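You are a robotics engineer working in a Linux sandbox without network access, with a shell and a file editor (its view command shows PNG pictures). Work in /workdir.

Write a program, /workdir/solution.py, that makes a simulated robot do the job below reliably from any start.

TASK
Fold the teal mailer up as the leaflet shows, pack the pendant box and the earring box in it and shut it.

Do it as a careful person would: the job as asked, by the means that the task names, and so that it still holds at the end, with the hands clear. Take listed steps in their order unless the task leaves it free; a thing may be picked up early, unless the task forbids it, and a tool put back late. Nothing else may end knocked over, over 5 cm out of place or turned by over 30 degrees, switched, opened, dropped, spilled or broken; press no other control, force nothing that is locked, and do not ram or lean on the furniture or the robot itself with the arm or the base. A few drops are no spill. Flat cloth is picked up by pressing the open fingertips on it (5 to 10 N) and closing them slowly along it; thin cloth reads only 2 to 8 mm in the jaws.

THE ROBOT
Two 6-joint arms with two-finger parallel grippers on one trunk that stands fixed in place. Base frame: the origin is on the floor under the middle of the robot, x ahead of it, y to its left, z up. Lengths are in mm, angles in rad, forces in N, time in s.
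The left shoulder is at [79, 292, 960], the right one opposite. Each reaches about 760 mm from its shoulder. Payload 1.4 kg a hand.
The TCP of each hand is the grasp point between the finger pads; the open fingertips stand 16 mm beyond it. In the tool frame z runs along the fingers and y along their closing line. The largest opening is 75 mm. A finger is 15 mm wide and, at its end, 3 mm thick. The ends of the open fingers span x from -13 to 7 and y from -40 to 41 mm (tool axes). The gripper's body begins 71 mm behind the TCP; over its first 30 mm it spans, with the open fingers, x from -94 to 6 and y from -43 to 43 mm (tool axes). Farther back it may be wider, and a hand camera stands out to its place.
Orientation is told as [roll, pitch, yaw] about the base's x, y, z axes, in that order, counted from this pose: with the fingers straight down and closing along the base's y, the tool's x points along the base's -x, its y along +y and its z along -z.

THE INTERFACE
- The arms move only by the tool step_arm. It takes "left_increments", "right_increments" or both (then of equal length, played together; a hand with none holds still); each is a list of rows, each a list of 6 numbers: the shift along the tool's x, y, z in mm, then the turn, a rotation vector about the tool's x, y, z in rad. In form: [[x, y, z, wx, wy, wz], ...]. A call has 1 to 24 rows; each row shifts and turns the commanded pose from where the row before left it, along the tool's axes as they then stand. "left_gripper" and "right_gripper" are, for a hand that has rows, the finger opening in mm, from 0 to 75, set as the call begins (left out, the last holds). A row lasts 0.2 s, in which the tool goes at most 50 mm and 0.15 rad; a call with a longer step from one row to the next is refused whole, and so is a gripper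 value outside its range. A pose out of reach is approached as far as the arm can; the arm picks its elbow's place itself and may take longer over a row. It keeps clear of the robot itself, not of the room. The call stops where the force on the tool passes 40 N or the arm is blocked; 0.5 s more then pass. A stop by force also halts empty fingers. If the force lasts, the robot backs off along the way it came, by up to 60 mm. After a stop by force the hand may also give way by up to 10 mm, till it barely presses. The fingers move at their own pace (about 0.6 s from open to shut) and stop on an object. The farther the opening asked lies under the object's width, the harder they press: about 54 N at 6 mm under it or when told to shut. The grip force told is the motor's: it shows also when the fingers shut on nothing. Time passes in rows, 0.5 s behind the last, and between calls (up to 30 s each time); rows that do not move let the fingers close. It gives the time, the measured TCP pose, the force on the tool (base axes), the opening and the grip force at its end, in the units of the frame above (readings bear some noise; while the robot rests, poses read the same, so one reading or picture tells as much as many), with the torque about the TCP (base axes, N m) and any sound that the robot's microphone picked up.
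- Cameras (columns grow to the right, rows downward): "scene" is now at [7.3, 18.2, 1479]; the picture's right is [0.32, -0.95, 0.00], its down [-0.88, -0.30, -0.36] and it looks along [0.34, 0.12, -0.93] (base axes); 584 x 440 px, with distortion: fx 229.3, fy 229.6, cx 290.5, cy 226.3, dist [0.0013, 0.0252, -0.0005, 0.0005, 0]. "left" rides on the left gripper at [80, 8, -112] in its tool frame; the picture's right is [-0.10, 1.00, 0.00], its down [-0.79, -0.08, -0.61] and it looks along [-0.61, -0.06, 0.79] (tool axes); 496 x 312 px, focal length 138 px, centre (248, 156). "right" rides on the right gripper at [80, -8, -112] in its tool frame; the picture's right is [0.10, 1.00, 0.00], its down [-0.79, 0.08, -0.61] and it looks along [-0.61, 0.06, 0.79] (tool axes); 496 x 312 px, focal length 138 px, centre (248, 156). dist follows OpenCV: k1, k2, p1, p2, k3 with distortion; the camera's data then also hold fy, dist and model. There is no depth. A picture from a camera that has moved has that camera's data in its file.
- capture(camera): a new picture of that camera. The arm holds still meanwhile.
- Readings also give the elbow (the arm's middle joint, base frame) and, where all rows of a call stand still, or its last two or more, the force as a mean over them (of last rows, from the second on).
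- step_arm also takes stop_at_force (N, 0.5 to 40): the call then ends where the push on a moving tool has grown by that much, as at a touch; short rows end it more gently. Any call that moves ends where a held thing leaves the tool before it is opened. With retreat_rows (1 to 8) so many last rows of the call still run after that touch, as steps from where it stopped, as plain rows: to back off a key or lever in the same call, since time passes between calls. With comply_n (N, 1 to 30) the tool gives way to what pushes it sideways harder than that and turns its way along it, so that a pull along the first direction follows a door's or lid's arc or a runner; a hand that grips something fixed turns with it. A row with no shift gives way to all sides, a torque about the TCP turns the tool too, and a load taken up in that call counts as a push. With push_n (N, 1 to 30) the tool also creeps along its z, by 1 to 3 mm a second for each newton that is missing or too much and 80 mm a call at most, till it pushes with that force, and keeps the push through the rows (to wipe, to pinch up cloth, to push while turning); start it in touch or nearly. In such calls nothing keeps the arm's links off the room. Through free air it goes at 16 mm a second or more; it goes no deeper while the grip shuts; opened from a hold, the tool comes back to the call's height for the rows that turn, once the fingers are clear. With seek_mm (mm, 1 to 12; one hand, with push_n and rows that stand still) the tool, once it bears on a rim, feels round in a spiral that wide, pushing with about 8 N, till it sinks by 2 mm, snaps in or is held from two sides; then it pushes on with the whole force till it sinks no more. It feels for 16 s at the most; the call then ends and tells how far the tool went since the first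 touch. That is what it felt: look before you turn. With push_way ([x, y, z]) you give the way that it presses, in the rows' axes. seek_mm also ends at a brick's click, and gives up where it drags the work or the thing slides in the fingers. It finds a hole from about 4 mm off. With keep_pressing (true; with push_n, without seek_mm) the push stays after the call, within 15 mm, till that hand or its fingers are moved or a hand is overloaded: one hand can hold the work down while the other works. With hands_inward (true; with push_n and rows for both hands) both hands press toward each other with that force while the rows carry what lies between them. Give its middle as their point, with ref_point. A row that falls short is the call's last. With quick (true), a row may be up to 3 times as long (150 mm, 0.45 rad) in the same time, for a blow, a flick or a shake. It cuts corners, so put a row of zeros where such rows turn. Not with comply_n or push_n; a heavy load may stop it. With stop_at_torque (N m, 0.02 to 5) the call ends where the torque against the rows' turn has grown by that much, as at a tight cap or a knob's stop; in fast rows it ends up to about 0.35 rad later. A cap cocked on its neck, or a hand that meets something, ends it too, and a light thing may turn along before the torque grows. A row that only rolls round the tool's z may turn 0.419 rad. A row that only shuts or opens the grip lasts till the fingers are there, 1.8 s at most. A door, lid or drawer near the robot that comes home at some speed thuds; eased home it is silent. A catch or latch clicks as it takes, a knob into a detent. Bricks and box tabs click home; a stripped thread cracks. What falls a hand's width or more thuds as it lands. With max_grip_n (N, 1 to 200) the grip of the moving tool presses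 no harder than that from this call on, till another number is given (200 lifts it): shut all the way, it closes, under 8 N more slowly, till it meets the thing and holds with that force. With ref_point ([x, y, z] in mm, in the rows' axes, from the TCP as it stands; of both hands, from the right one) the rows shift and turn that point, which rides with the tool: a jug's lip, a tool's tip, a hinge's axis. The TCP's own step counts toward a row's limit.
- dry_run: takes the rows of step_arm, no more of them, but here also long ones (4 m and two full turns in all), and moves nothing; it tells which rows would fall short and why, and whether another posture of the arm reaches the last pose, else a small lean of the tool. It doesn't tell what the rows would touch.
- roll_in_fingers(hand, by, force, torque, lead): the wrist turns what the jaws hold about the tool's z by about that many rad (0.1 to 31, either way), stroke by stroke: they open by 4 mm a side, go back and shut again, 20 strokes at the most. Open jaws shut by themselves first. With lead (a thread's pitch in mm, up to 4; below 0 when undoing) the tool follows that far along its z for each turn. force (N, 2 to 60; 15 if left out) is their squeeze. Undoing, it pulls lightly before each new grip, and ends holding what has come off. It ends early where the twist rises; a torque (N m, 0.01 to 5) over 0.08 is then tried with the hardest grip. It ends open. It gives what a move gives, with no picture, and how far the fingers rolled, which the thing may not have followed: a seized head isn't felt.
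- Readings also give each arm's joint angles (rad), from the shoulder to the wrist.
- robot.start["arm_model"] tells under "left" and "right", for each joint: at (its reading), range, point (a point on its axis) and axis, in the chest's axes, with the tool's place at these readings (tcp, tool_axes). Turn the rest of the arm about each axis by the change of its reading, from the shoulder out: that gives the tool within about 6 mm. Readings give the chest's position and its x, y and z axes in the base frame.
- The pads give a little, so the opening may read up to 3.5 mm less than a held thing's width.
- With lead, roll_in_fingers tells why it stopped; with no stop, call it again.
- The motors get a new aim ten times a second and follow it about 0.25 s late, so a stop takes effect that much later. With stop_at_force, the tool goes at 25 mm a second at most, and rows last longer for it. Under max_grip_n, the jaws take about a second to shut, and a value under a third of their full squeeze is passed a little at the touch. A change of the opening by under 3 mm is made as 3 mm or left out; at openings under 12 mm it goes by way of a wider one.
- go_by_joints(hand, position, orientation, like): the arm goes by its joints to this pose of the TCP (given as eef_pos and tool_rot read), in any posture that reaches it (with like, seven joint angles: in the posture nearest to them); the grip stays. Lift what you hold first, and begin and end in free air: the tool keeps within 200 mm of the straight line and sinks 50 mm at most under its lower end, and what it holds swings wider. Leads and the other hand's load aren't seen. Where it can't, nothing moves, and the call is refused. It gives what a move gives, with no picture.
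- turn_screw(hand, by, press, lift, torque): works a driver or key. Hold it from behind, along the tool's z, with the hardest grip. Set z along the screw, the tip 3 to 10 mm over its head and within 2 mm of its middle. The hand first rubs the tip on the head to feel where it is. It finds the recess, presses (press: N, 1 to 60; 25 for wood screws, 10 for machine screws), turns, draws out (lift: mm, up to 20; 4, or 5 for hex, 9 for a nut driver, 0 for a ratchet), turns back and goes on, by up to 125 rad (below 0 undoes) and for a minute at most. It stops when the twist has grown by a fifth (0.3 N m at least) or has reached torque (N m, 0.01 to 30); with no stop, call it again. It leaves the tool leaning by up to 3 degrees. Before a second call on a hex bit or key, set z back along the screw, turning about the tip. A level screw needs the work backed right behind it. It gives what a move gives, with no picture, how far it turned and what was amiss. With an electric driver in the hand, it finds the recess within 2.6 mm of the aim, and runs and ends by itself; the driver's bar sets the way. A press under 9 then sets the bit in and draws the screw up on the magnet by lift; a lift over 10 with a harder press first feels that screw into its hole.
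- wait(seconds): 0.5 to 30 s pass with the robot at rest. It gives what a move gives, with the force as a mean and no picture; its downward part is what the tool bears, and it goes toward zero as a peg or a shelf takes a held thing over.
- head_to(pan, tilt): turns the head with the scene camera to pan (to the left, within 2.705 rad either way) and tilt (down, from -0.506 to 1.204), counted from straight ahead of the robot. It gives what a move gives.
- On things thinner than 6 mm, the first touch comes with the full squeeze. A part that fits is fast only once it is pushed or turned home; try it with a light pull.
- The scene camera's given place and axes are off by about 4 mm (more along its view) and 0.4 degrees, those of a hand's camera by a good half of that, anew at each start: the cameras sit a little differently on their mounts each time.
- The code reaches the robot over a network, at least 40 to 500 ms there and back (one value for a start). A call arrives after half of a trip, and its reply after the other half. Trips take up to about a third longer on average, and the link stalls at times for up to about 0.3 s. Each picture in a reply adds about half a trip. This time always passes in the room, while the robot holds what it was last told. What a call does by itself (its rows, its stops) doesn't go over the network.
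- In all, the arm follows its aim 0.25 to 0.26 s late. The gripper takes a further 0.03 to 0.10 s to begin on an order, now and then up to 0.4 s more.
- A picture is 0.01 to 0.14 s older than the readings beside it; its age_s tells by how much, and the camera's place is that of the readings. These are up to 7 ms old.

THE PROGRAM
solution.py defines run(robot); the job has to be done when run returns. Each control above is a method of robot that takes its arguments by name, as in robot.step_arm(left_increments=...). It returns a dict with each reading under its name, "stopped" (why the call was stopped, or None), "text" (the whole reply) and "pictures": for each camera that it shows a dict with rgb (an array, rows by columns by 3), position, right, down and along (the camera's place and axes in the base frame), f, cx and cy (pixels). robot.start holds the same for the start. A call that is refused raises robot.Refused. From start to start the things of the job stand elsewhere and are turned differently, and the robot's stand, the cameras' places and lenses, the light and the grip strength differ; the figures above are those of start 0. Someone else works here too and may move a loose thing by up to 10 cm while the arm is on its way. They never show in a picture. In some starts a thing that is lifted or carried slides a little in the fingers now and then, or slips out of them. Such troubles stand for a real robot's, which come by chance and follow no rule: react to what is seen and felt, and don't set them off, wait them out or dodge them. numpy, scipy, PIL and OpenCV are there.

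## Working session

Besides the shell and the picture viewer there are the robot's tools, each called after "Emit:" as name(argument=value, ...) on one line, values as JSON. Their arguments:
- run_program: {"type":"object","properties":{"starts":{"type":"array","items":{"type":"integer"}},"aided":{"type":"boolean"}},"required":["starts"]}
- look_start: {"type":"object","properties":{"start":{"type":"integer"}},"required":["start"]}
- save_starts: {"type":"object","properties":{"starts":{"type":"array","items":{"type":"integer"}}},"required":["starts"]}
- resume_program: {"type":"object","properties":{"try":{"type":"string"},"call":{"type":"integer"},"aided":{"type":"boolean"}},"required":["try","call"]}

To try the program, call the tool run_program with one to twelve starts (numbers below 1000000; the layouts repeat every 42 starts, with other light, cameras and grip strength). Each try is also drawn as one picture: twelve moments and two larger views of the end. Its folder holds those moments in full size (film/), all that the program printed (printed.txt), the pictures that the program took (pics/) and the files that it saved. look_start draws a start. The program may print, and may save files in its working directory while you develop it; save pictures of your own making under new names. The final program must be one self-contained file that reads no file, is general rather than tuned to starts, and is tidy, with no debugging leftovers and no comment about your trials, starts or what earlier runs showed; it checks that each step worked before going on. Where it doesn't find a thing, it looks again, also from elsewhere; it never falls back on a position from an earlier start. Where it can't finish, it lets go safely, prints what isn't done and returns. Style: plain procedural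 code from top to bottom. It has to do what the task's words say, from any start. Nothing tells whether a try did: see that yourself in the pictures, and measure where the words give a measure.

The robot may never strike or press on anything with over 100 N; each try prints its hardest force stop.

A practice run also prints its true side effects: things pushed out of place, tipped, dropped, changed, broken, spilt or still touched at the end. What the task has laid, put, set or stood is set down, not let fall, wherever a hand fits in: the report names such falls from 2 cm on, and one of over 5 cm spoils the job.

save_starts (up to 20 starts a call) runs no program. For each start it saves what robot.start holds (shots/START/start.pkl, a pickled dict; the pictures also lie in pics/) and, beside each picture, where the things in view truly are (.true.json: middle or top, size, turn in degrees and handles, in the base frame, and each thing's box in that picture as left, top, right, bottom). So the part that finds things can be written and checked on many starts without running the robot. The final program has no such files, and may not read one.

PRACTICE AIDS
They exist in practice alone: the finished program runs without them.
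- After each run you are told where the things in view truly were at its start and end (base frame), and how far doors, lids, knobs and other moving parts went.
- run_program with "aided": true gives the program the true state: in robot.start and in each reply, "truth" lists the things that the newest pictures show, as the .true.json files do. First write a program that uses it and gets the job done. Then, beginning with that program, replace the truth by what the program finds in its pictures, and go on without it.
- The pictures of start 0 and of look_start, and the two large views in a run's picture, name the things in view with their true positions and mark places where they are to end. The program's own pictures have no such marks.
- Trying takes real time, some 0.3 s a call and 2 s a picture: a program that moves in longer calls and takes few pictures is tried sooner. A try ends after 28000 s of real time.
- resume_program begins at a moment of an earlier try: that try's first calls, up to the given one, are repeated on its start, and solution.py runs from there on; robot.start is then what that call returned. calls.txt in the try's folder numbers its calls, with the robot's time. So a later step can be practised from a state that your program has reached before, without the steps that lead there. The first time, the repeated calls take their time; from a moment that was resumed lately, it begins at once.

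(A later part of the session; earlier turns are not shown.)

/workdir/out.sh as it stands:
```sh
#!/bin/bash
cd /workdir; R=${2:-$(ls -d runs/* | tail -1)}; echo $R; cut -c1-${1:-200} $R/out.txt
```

```bash
cd /workdir && ./out.sh 160 | grep -v 'entered\|pushed\|push [lr]'
```

```text
runs/066_start57
 209.6 plan right front wall push 11.5 pin 5.8
 226.3   look 199/213 bw 0 at 432,94,742,-71 t0  
 231.4 pin left (-54 21 1|y90 l25>162) 18.6 [-5.2, 0.5, 20.0]
         peek fw 33 at 434,94,741,-70 t0
         peek fw 76 at 440,94,741,-67 t0
         peek fw 103
         peek fw 135
 256.2   look 218/269 fw 76  
 258.3 CHECKPOINT d call 189
 258.3 slide [402.  50. -76.] [418.9  74.9 -71.7] -4.6 14.8 14.8
 273.1 pin right (142 -22 1|y1 l1>98) 8 [1.2, 1.2, 7.8]
 277.3 pin left (-130 26 2|y105 l1>-73) 8 [-1.6, 1.4, 9.0]
 279.1   look 211/235 at 425,70,741,-73 t0  
 281.1   look 217/241 at 408,44,741,-77 t0  
 286.7 CHECKPOINT e call 217
 286.7 plan left lid push 12.2 pin -1.3
 308.1   look 166/187 at 407,42,742,-77 t0  
 312.3 pin right (-10 -16 2|y-170 l25>-60) 10 [2.0, 1.4, 12.8]
 319.1   look 162/188 fw 71 off [-6.1  5.  -0.1] 
         peek llw 31
         peek bw 8 l 3 llw 39
         peek bw 1 l -1 llw 30
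 339.4 plan left lid push -34.8 pin 7.1
Traceback (most recent call last):
  File "solution.py", line 1417, in run
    try: job(robot)
         ~~~^^^^^^^
  File "solution.py", line 1430, in job
    fold(['left'], back_job)
    ~~~~^^^^^^^^^^^^^^^^^^^^
  File "solution.py", line 1201, in fold
    raise Trouble('the hands cannot fold the ' + make_job()['panel'])
<run_path>.Trouble: the hands cannot fold the lid
 339.4 END real 176 cpu 43
```

```bash
cd /workdir; ls; wc -l *.py
```

```text
__pycache__
cal0.py
calls.sh
colfit.py
crop.py
dev.py
embed.py
fake.py
fit0.py
kin.py
lib.py
logpics.py
mk.sh
model.py
mont.py
motion.py
off.py
old
ops.py
out.sh
outs.sh
pics
plot.py
prim.py
runs
shots
solution.py
spheres.npy
start0
state.py
tmp
util.py
vision.py
vt.py
x0.py
x1.py
x2.py
    27 cal0.py
    37 colfit.py
     8 crop.py
   101 dev.py
     6 embed.py
    32 fake.py
    48 fit0.py
   114 kin.py
   104 lib.py
    13 logpics.py
   203 model.py
    15 mont.py
   239 motion.py
    21 off.py
   491 ops.py
    15 plot.py
    58 prim.py
  1438 solution.py
     1 state.py
    27 util.py
   278 vision.py
    47 vt.py
     4 x0.py
    12 x1.py
    17 x2.py
  3356 total
```

```bash
cd /workdir; cat kin.py model.py
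```

```text
import re

import numpy as np
import cv2
from scipy.spatial.transform import Rotation

HANDS = ('left', 'right')
TABLE = 740.0
S = {}


# ---------------------------------------------------------------- geometry

def turn(axis, degrees):
    """Rotation about a coordinate axis as 4x4; degrees may be an array."""
    a = np.radians(np.asarray(degrees, float))
    i, j = (axis + 1) % 3, (axis + 2) % 3
    T = np.zeros(a.shape + (4, 4)) + np.eye(4)
    T[..., i, i] = T[..., j, j] = np.cos(a)
    T[..., j, i] = np.sin(a)
    T[..., i, j] = -np.sin(a)
    return T


def shift(x, y=0.0, z=0.0):
    x, y, z = np.broadcast_arrays(x, y, z)
    T = np.zeros(x.shape + (4, 4)) + np.eye(4)
    T[..., 0, 3], T[..., 1, 3], T[..., 2, 3] = x, y, z
    return T


def pose(R, p):
    R, p = np.asarray(R, float), np.asarray(p, float)
    T = np.zeros(np.broadcast_shapes(R.shape[:-2], p.shape[:-1]) + (4, 4)) + np.eye(4)
    T[..., :3, :3] = R[..., :3, :3]
    T[..., :3, 3] = p
    return T


def inv(T):
    R = np.swapaxes(T[..., :3, :3], -1, -2)
    return pose(R, -(R @ T[..., :3, 3:])[..., 0])


def apply(T, points):
    points = np.asarray(points, float)
    if points.ndim == 1:
        return T[..., :3, :3] @ points + T[..., :3, 3]
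    return points @ np.swapaxes(T[..., :3, :3], -1, -2) + T[..., None, :3, 3]


def twist(v):
    """Pose from a shift (mm) and a rotation vector (rad)."""
    return pose(cv2.Rodrigues(np.array(v[3:6], float))[0], v[:3])


def untwist(T):
    return np.r_[T[:3, 3], Rotation.from_matrix(T[:3, :3]).as_rotvec()]


def unit(v):
    v = np.asarray(v, float)
    return v / (np.linalg.norm(v, axis=-1, keepdims=True) + 1e-12)


# ---------------------------------------------------------------- arms

DOWN = np.diag([-1.0, 1, -1, 1])
SIDE = {'left': 1, 'right': -1}
LOW = np.array([-148, -88, 41, -88, -88, -118.0])  # a straighter elbow lets the hand lag behind its readings
HIGH = np.array([148, 118, 175, 88, 88, 118.0])
TOOL = shift(44, 0, 166.3)


def links(hand, q):
    """Frames of the six links for joint angles in degrees; the last one is the TCP."""
    T = shift(60, 300 * SIDE[hand], 960) @ turn(2, q[..., 0])
    frames = [T]
    for k, offset, axis in ((1, (20, 0, 0), 1), (2, (0, 0, 264), 1), (3, (-60, 0, 245), 1), (4, (0, 0, 74), 0)):
        T = T @ shift(*offset) @ turn(axis, q[..., k])
        frames.append(T)
    return np.stack(frames + [T @ turn(2, q[..., 5]) @ TOOL], -3)


def forward(hand, q):
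    return links(hand, q)[..., 5, :, :]


def inverse(hand, T):
    """Joint angles for TCP poses; a pose out of reach gives a stretched elbow beyond its limit."""
    wrist = (T @ inv(TOOL))[..., :3, 3] - [60, 300 * SIDE[hand], 960]
    q0 = np.arctan2(wrist[..., 1], wrist[..., 0])
    R = turn(2, -np.degrees(q0)) @ T
    pitch = np.arctan2(R[..., 0, 2], R[..., 2, 2]) % (2 * np.pi)
    r = np.hypot(wrist[..., 0], wrist[..., 1]) - 20 - 74 * np.sin(pitch)
    z = wrist[..., 2] - 74 * np.cos(pitch)
    fore = np.hypot(60, 245)
    bend = np.arccos(np.clip((r * r + z * z - 264 ** 2 - fore ** 2) / (2 * 264 * fore), -1, 1))
    q1 = np.arctan2(r, z) - np.arctan2(fore * np.sin(bend), 264 + fore * np.cos(bend))
    q2 = np.where(bend > 0.1, bend + np.arctan2(60, 245), -1.0)
    q4 = -np.arcsin(np.clip(R[..., 1, 2], -1, 1))
    return np.degrees(np.stack([q0, q1, q2, pitch - q1 - q2, q4, np.arctan2(R[..., 1, 0], R[..., 1, 1])], -1))


def jacobian(hand, q, point):
    """Motion and turn, per rad of each joint, of a point that rides with the hand: (..., 6, 6)."""
    F = links(hand, q)
    axes = np.stack([F[..., k, :3, a] for k, a in enumerate((2, 1, 1, 1, 0, 2))], -2)
    return np.concatenate([np.cross(axes, point[..., None, :] - F[..., :3, 3][..., [0, 1, 2, 3, 4, 4], :]), axes], -1)


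def reading(reply, hand):
    R = Rotation.from_euler('xyz', reply[hand + '_tool_rot']).as_matrix()
    return pose(R, reply[hand + '_eef_pos']) @ DOWN
from kin import *


# ---------------------------------------------------------------- the mailer
# Mailer frame: origin on the table under the middle of the base, x to the right, y toward the lid.

def blank():
    """Each panel: parent, a point of its crease, its outward direction and its outline, all as it lies flat."""
    def both(half):
        return half + [(-x, y) for x, y in half[::-1]]

    panels = {
        'base': (None, (0, 0), 0, both([(93.3, -51.5), (93.3, 51.5)])),
        'front wall': ('base', (0, -51.5), -90, both([(90, -114), (90, -51.5)])),
        'back wall': ('base', (0, 51.5), 90, both([(90, 51.5), (90, 114.4)])),
        'lid': ('back wall', (0, 114.4), 90, both([(82, 114.4), (82, 214)])),
        'tuck flap': ('lid', (0, 214), 90, both([(77, 214), (77, 252), (72, 265), (59, 270)]))}
    ear = [(90, 54), (137, 54), (137, 97.5), (112, 112), (90, 112)]
    for side, s in (('left ', -1), ('right ', 1)):
        for name, parent, point, outline in (
                ('front ear', 'front wall', (90, -83), [(x, -y) for x, y in ear[::-1]]),
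                ('back ear', 'back wall', (90, 83), ear),
                ('outer wall', 'base', (93.3, 0), [(93.3, -52), (156.3, -52), (156.3, 52), (93.3, 52)]),
                ('wall top', side + 'outer wall', (156.3, 0), [(156.3, -48.5), (163.3, -48.5), (163.3, 48.5), (156.3, 48.5)]),
                ('inner wall', side + 'wall top', (163.3, 0), [(163.3, -48.5), (224, -45.5), (224, 45.5), (163.3, 48.5)]),
                ('lid wing', 'lid', (82, 165), [(82, 115.5), (100, 122), (120, 138), (136, 159), (136, 186), (82, 205)])):
            panels[side + name] = (parent, (s * point[0], point[1]), 90 - 90 * s, [(s * x, y) for x, y in outline[::s]])
    return panels


BLANK = blank()
NAMES = list(BLANK)
INDEX = {name: i for i, name in enumerate(NAMES)}
PARENT = [INDEX.get(BLANK[name][0], -1) for name in NAMES]
FLAT = np.array([shift(*BLANK[name][1]) @ turn(2, BLANK[name][2]) for name in NAMES])
OUTLINE = [apply(inv(FLAT[i]), [(x, y, 0) for x, y in BLANK[name][3]])[:, :2] for i, name in enumerate(NAMES)]
CARD = 1.5


def borders(outline):
    """The lines round a convex outline as (nx, ny, c), positive outside, padded to eight."""
    d = unit(np.roll(outline, -1, 0) - outline)
    n = np.c_[d[:, 1], -d[:, 0]]
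    return np.resize(np.c_[n, -(n * outline).sum(1)], (8, 3))


BORDER = np.array([borders(outline) for outline in OUTLINE])

# The estimate S['x']: the mailer's place, its creases, how it is raised off the table,
# for each arm the joints' offsets, a shift, the camera's seat and the joints' passing play, and the scene camera's seat.
SLOT = {name: i for i, name in enumerate(['x', 'y', 'yaw'] + NAMES[1:] + ['lift', 'tilt', 'roll'])}
ARM = {'left': 22, 'right': 43, 'scene': 64}
SIZE = 70


def angle(name):
    return S['x'][SLOT[name]]


def shape(changes=None):
    """The mailer as estimated, with some figures changed; lists of figures give a run of shapes."""
    values = np.broadcast_arrays(0, *(changes or {}).values())
    x = S['x'][:22] + np.zeros(values[0].shape + (1,))
    for name, value in zip(changes or {}, values[1:]):
        x[..., SLOT[name]] = value
    return x


def mailer(x=None):
    x = S['x'] if x is None else x
    return shift(x[..., 0], x[..., 1], TABLE) @ turn(2, x[..., 2])


def panels(x):
    """Frames of all panels: x outward from the crease, y along it, z the way it folds."""
    x = np.asarray(x)
    lift, tilt, roll = np.moveaxis(x[..., 19:22], -1, 0)
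    frames = [mailer(x) @ shift(0, 51.5, CARD + lift) @ turn(0, -tilt) @ turn(1, roll) @ shift(0, -51.5)]
    for i in range(1, len(NAMES)):
        frames.append(frames[PARENT[i]] @ inv(FLAT[PARENT[i]]) @ FLAT[i] @ turn(1, -x[..., 2 + i]))
    return np.stack(frames, -3)


def panel(name, x=None):
    return panels(shape() if x is None else x)[..., INDEX[name], :, :]


def depth_in(name, points):
    """How far points of a panel's plane lie inside its outline."""
    return -(points[..., :2] @ BORDER[INDEX[name], :, :2].T + BORDER[INDEX[name], :, 2]).max(-1)


def inland(points):
    """How far points lie inside the table's front edge."""
    return points[..., :2] @ S['edge'][:2] - S['edge'][2]


RIM = [np.vstack([np.linspace(a, b, int(np.linalg.norm(b - a) / 18) + 1, endpoint=False) for a, b in zip(outline, np.roll(outline, -1, 0))])
       for outline in OUTLINE]


def box_distance(points, frame, half):
    d = np.abs(apply(inv(frame), points.reshape(-1, 3))) - half
    return (np.linalg.norm(np.maximum(d, 0), axis=1) + np.minimum(d.max(1), 0)).reshape(points.shape[:-1])


def plate_distance(points):
    return np.hypot(np.maximum(points[..., 0] - 172, 0), np.maximum(np.abs(points[..., 2] - 865) - 42, 0))


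def card_points(frames):
    return np.concatenate([apply(frames[..., i, :, :], np.c_[rim, 0 * rim[:, 0]]) for i, rim in enumerate(RIM)], -2)


def card_room(shapes):
    """Free room round the mailer in each of these shapes; its base has to stay on the table."""
    points = card_points(panels(shapes))
    free = np.minimum(plate_distance(points).min(-1), inland(points[..., :len(RIM[0]), :]).min(-1))
    for frame, half in S['things'].values():
        free = np.minimum(free, box_distance(points, frame, half).min(-1))
    return free


def card_distance(frames, points):
    """Distance of points (..., K, n, 3) from each panel of the K shapes: (..., K, panel, n)."""
    local = apply(inv(frames).astype(np.float32), points[..., None, :, :]).astype(np.float32)
    outside = (local[..., :2] @ np.swapaxes(BORDER[..., :2], 1, 2).astype(np.float32) + BORDER[:, None, :, 2].astype(np.float32)).max(-1)
    return np.hypot(np.maximum(outside, 0), local[..., 2]) - CARD


# ---------------------------------------------------------------- shapes of the robot
# Hand poses below are those of the fingertips' end, with the tool's axes.

TIP = 16.0
ARM_BALLS = np.array([
    [1, 0, 0, 264, 50], [2, 0, 0, 60, 40], [2, -18, 0, 118, 36], [2, -40, 0, 182, 38], [2, -60, 0, 245, 42],
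    [2, -60, 16, 250, 42], [2, -60, -16, 250, 42], [3, 0, 0, 74, 34], [3, -38, 0, 74, 40], [3, 20, 0, 74, 40],
    [3, -35, 0, 35, 38], [4, 0, 0, 0, 34], [4, 0, 0, 35, 32]])


def hand_balls(opening):
    """Balls (x, y, z, radius) that fill the hand."""
    balls = []
    for h, width, count in ((1.5, 12, 3), (7, 17, 3), (13, 22, 3), (20, 28, 3), (28, 34, 3), (38, 41, 3), (50, 50, 3), (62, 60, 3), (74, 80, 4)):
        r = 1.25 + 0.115 * h
        for x in np.linspace(6 - r, 6 - width + r, count):
            balls += [(x, s * (opening / 2 + r), -h, r) for s in (-1, 1)]
    balls += [(x, y, -98, 15) for x in (-8, -32, -56, -80) for y in (-29, 0, 29)]
    return np.array(balls + [(-44, 0, -130, 32), (10, 0, -135, 12), (45, 0, -138, 12), (92, 0, -132, 24)])


def calibrated(hand, q, x=None):
    """True link frames for joint readings q."""
    c = (S['x'] if x is None else x)[..., ARM[hand]:]
    return shift(*c[..., 6:9].T)[..., None, :, :] @ links(hand, q + c[..., :6] + c[..., 15:21])


def tip_pose(hand, q):
    return calibrated(hand, q)[..., 5, :, :] @ shift(0, 0, TIP)


def joints_for(hand, T):
    c = S['x'][ARM[hand]:]
    return inverse(hand, shift(*-c[6:9]) @ T @ shift(0, 0, -TIP)) - c[:6] - c[15:21]


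def body(hand, q, opening, frames=calibrated):
    """Centres (..., n, 3) and radii of the balls of arm and hand, and how far each lies behind the fingertips."""
    F = frames(hand, q)
    G = F[..., ARM_BALLS[:, 0], :, :]
    arm = (G[..., :3, :3] @ ARM_BALLS[:, 1:4, None])[..., 0] + G[..., :3, 3]
    balls = hand_balls(opening)
    centres = np.concatenate([arm, apply(F[..., 5, :, :] @ shift(0, 0, TIP), balls[:, :3])], -2)
    return centres, np.r_[ARM_BALLS[:, 4], balls[:, 3]], np.r_[np.full(len(ARM_BALLS), 200), -balls[:, 2]]


def room(hand, q, opening, shapes=None, touching=()):
    """Least free room (mm) along joint paths (..., K, 6); the fingertips may be nearer to the panels that they are to touch."""
    centres, radii, behind = body(hand, q, opening)
    near = np.maximum(0, 16 - 0.3 * behind) * bool(touching)
    slack = 0.3 * near - radii
    free = centres[..., 2] - TABLE + near - radii
    frames = panels(np.atleast_2d(shape() if shapes is None else shapes))
    free = np.minimum(free, (card_distance(frames, centres) + 0.7 * np.outer([name in touching for name in NAMES], near)).min(-2) + slack)
    for frame, half in S['things'].values():
        free = np.minimum(free, box_distance(centres, frame, half) + slack)
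    free = np.minimum(free, np.where(np.arange(len(radii)) > 3, plate_distance(centres) - radii - 12, 99))
    limits = 2.5 * np.minimum(q - LOW, HIGH - q).min(-1)
    return np.minimum(free.min(-1), limits).min(-1)


def arm_gap(hand, q, other_q):
    """Free room between the two arms, less a margin for the robot's own guard."""
    a, ra, ha = body(hand, q, S['opening'][hand], links)
    b, rb, _ = body(other(hand), other_q, S['opening'][other(hand)], links)
    keep = (ha > 70) | (np.arange(len(ha)) % 5 == 0)
    a, b = a[..., keep, :], b[..., keep, :]
    d = (a * a).sum(-1)[..., :, None] + (b * b).sum(-1)[..., None, :] - 2 * a @ np.swapaxes(b, -1, -2)
    return (np.sqrt(np.maximum(d, 0)) - ra[keep, None] - rb[keep]).min((-1, -2)) - 25


def other(hand):
    return 'left' if hand == 'right' else 'right'
```

```bash
cd /workdir; cat motion.py
```

```text
from model import *


# ---------------------------------------------------------------- moving

STIFFNESS = np.array([400, 400, 400, 10, 10, 10.0])
FRICTION = np.array([0.12, 0.22, 0.22, 0.55, 0.7, 0.55])  # degrees by which a moving joint trails its aim
RANDOM = np.random.default_rng(0)


class Trouble(Exception):
    """A step that could not be done."""


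def note(reply):
    S['reply'] = reply
    S['q'] = {hand: inverse(hand, reading(reply, hand)) for hand in HANDS}
    return reply


def where(hand):
    return tip_pose(hand, S['q'][hand])


def sag(hand, q, load):
    """How far the soft joints have to be aimed past q for the hand to exert a load: force (N) and torque (N mm)."""
    J = jacobian(hand, q, apply(forward(hand, q), [0, 0, TIP]))
    return np.degrees(J @ load / 1000 / STIFFNESS)


def bearing(T, point, force):
    """The load of a force that acts at a point of the hand."""
    return np.r_[force, np.cross(T[:3, :3] @ point, force)]


def drive(paths, speed=40, rest=0, grip=None, **options):
    """Play joint paths, one for each hand in paths, at so many mm a row."""
    paths = {hand: np.vstack([S['aim'][hand], path]) for hand, path in paths.items()}
    count = max(len(path) for path in paths.values())
    paths = {hand: path[np.minimum(np.arange(count), len(path) - 1)] for hand, path in paths.items()}
    fine = np.linspace(0, count - 1, 12 * (count - 1) + 1)
    need = np.zeros(len(fine) - 1)
    speed = np.interp(fine[1:], np.arange(1, count), np.resize(speed, count - 1))

    def at(path, t):
        return np.stack([np.interp(t, np.arange(count), path[:, j]) for j in range(6)], 1)

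    for hand, path in paths.items():
        q = at(path, fine)
        T = forward(hand, q)
        step = inv(T[:-1]) @ T[1:]
        spin = Rotation.from_matrix(step[:, :3, :3]).magnitude()
        need = np.max([need, np.linalg.norm(step[:, :3, 3], axis=1) / speed, spin / np.minimum(0.115, speed / 150),
                       np.abs(np.diff(q, axis=0)).max(1) / 10], 0)
    clock = np.r_[0, np.cumsum(need + 1e-6)]
    t = np.interp(np.linspace(0, clock[-1], int(clock[-1]) + 2), clock, fine)
    t = np.r_[t, [count - 1] * rest]
    aims = {hand: at(path, t) for hand, path in paths.items()}
    for hand in paths if grip is not None else ():
        options[hand + '_gripper'] = S['opening'][hand] = float(grip)
    sent = {hand: [S['sent'][hand]] for hand in paths}
    for hand, q in aims.items():
        for aim, step in zip(q[1:], np.diff(q, axis=0)):
            S['trail'][hand] = np.clip(S['trail'][hand] + 3 * step, -FRICTION, FRICTION)
            sent[hand].append(aim + S['trail'][hand] + S['bias'][hand])
    for first in range(0, len(t) - 1, 24):
        for hand, q in sent.items():
            T = forward(hand, np.array(q[first:first + 25]))
            options[hand + '_increments'] = [untwist(step).tolist() for step in inv(T[:-1]) @ T[1:]]
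            S['aim'][hand], S['sent'][hand] = aims[hand][first:first + 25][-1], q[first:first + 25][-1]
        reply = note(S['robot'].step_arm(**options))
        short = re.search(r'(?:as far as the arm can:|stopped in) row (\d+)', reply['text'])
        if reply['stopped'] or short:
            row = first + (int(short[1]) if short else 1)
            S['lost'].update(aims)
            for hand, q in sent.items():
                S['aim'][hand] = S['sent'][hand] = S['q'][hand] if reply['stopped'] else q[row - 1]
            debug('stopped:', reply['stopped'], [l for l in reply['text'].split('\n') if 'reach' in l])
            if 'held thing' in str(reply['stopped']):
                return drive({hand: q[row:] for hand, q in aims.items()}, speed.min())
            S['goal'].update({hand: (where(hand), np.zeros(6)) for hand in aims})
            raise Trouble('a hand met something' if reply['stopped'] else 'a pose was out of reach')


def recall(hand):
    """After a stop, tell a hand in free air anew where it is."""
    if hand in S['lost']:
        T = forward(hand, S['q'][hand])
        S['aim'][hand] = S['sent'][hand] = S['q'][hand]
        S['goal'][hand] = where(hand), np.zeros(6)
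        note(S['robot'].go_by_joints(hand=hand, position=T[:3, 3].tolist(),
                                     orientation=Rotation.from_matrix((T @ DOWN)[:3, :3]).as_euler('xyz').tolist()))
        S['lost'].remove(hand)


def between(A, B, count):
    spin = untwist(inv(A) @ B)[3:]
    return np.array([pose(A @ twist([0, 0, 0, *spin * t]), A[:3, 3] + t * (B - A)[:3, 3]) for t in np.linspace(0, 1, count + 1)[1:]])


def aim_along(hand, poses, forces=None):
    """Joint aims that take the fingertips straight through these poses, pressing with these forces."""
    poses = np.reshape(poses, (-1, 4, 4))
    loads = np.zeros((len(poses), 6))
    if forces is not None:
        loads[:, :np.shape(forces)[-1]] = forces
    last, last_force = S['goal'][hand]
    path = []
    for T, force in zip(poses, loads):
        for k, P in enumerate(between(last, T, 4)):
            q = joints_for(hand, P)
            path.append(np.clip(q + sag(hand, q, last_force + (force - last_force) * (k + 1) / 4), LOW + [1, 1, -12, 1, 1, 1], HIGH - 1))
        last, last_force = T, force
    S['goal'][hand] = last, last_force


def move(hand, poses, forces=None, **options):
    drive({hand: aim_along(hand, poses, forces)}, **options)


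def settle(hand, goal, within=1.5, tries=2, **options):
    """Go to a pose in free air and learn what the joints fall short by."""
    move(hand, goal, speed=20, **options)
    for _ in range(tries):
        if np.linalg.norm((goal - where(hand))[:3, 3]) > within:
            S['bias'][hand] = np.clip(S['bias'][hand] + 0.6 * (S['aim'][hand] - S['q'][hand]), -2 * FRICTION - 0.2, 2 * FRICTION + 0.2)
            move(hand, goal)


def route(hand, goal, opening):
    """A joint path to goal that keeps clear of everything: two trees are grown from its ends till they meet."""
    ends = np.clip([joints_for(hand, S['goal'][hand][0]), goal], LOW + 1, HIGH - 1)
    tips = tip_pose(hand, ends)

    def free(q):
        return np.minimum(room(hand, q[:, None], opening), arm_gap(hand, q, S['q'][other(hand)]))

    def line(a, b):
        return np.linspace(a, b, int(np.abs(b - a).max() / 1.5) + 3)[1:]

    def reach(a, b):
        """The part of the straight way from a to b that is clear, and whether that is all of it."""
        path = line(a, b)
        for first in range(0, len(path), 12):
            q = path[first:first + 12]
            gone = np.linalg.norm(tip_pose(hand, q)[:, None, :3, 3] - tips[:, :3, 3], axis=2)
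            clear = free(q) > np.minimum((start_room - 2 + 0.15 * gone).min(1), 22)
            if not clear.all():
                return path[:max(first + clear.argmin() - 1, 0)], False
        return path, True

    def branch(tree, node):
        return branch(tree, tree[node][1]) + [tree[node][0]] if node else [tree[0][0]]

    start_room = free(ends)
    if start_room[1] < -8:
        raise Trouble('no room for the %s hand at its goal' % hand)
    trees = [[(q, 0)] for q in ends]
    for attempt in range(1200):
        side = attempt % 2
        tree, far = trees[side], trees[1 - side]
        node = RANDOM.integers(len(tree))
        if attempt < 2:
            target = tree[0][0]
        elif RANDOM.random() < 0.7:
            T = tip_pose(hand, tree[node][0])
            target = joints_for(hand, shift(*RANDOM.normal([0, 0, 50], 45)) @ T @ shift(0, 0, -RANDOM.uniform(0, 80)))
        else:
            target = tree[node][0] + RANDOM.normal(0, 25, 6)
        grown = reach(tree[node][0], np.clip(target, LOW, HIGH))[0]
        if len(grown):
            tree.append((grown[-1], node))
            nearest = np.argmin([np.abs(q - grown[-1]).max() for q, _ in far])
            if reach(grown[-1], far[nearest][0])[1]:
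                way = branch(tree, len(tree) - 1) + branch(far, nearest)[::-1]
                way = way[::-1] if side else way
                break
    else:
        raise Trouble('no free way for the %s hand' % hand)
    path = np.vstack([way[0]] + [line(a, b) for a, b in zip(way, way[1:])])
    for _ in range(40 * (attempt > 1)):
        i, j = sorted(RANDOM.integers(len(path), size=2))
        if j > i + 4 and reach(path[i], path[j])[1]:
            path = np.vstack([path[:i + 1], line(path[i], path[j]), path[j + 1:]])
    return path


def travel(hand, goal, opening=None):
    opening = S['opening'][hand] if opening is None else opening
    recall(hand)
    S['x'][ARM[hand] + 15:ARM[hand] + 21] = 0
    path = route(hand, joints_for(hand, goal), opening)
    S['goal'][hand] = goal, np.zeros(6)
    drive({hand: path}, speed=np.clip(0.7 * room(hand, path[:, None], opening), 10, 40), grip=opening)


def stance(yaw, toward=0.0, lean=0.0):
    """A hand pointing down, its back toward yaw, its wrist leaning by lean toward that direction."""
    return turn(2, toward) @ turn(1, lean) @ turn(2, np.subtract(yaw, toward)) @ DOWN


def stances(count, lean=60):
    return stance(RANDOM.uniform(-180, 180, count), RANDOM.uniform(-180, 180, count), lean * np.sqrt(RANDOM.uniform(0, 1, count)))


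def rate(hand, paths, opening, shapes=None, cost=0.0, beside=None, touching=NAMES):
    """Marks for candidate paths (N, K, 4, 4): free room in mm, less their cost. beside holds the other arm's joints meanwhile."""
    q = joints_for(hand, paths)
    inside = np.minimum(q - LOW, HIGH - q).min((1, 2))
    cost = cost + np.maximum(np.abs(np.diff(q, axis=1)).max((1, 2), initial=0) - 60, 0) + 0.15 * np.maximum(56 - q[..., 2].min(1), 0)
    low = np.minimum(apply(paths, [[-87, -35, -98], [-87, 35, -98], [92, 0, -132]])[..., 2].min((1, 2)) - TABLE - 25, 0)
    good = np.argsort(0.2 * cost - np.minimum(2.5 * inside, 8) - low)[:450]
    parts = np.array_split(good, len(good) // 40 + 1)
    free = np.concatenate([room(hand, q[part], opening, shapes, touching) for part in parts])
    marks = np.full(len(paths), -9999.0)
    marks[good] = np.minimum(free, 14) + 0.03 * np.minimum(inside[good], 25) - cost[good] + 2 * np.minimum(free - 5, 0)
    if beside is not None:
        gap = np.concatenate([arm_gap(hand, q[part], beside).min(-1) for part in parts])
        marks[good] += 0.2 * np.minimum(gap - 35, 0) + 2 * np.minimum(gap - 12, 0)
    return marks


def search(low, high, judge, count=1500, rounds=8, seed=None):
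    """The best figures between low and high, and their mark: good ones that differ are varied in the next round."""
    width = np.subtract(high, low) + 1e-9
    figures = RANDOM.uniform(low, high, (count, len(low)))
    if seed is not None:
        figures[0] = seed
    for k in range(rounds):
        marks = judge(figures)
        best = []
        for n in np.argsort(-marks):
            if len(best) < 14 and all(np.abs((figures[n] - figures[best]) / width).max(1) > 0.3 * max(1 - 1.6 * k / rounds, 0)):
                best.append(n)
        parents = figures[np.resize(best, 140)]
        spread = 0.1 * 0.15 ** (k / rounds) * width * (RANDOM.random(parents.shape) < 0.6)
        figures, mark = np.clip(np.vstack([figures[best], parents + RANDOM.normal(0, 1, spread.shape) * spread]), low, high), marks[best[0]]
    return figures[0], mark
```

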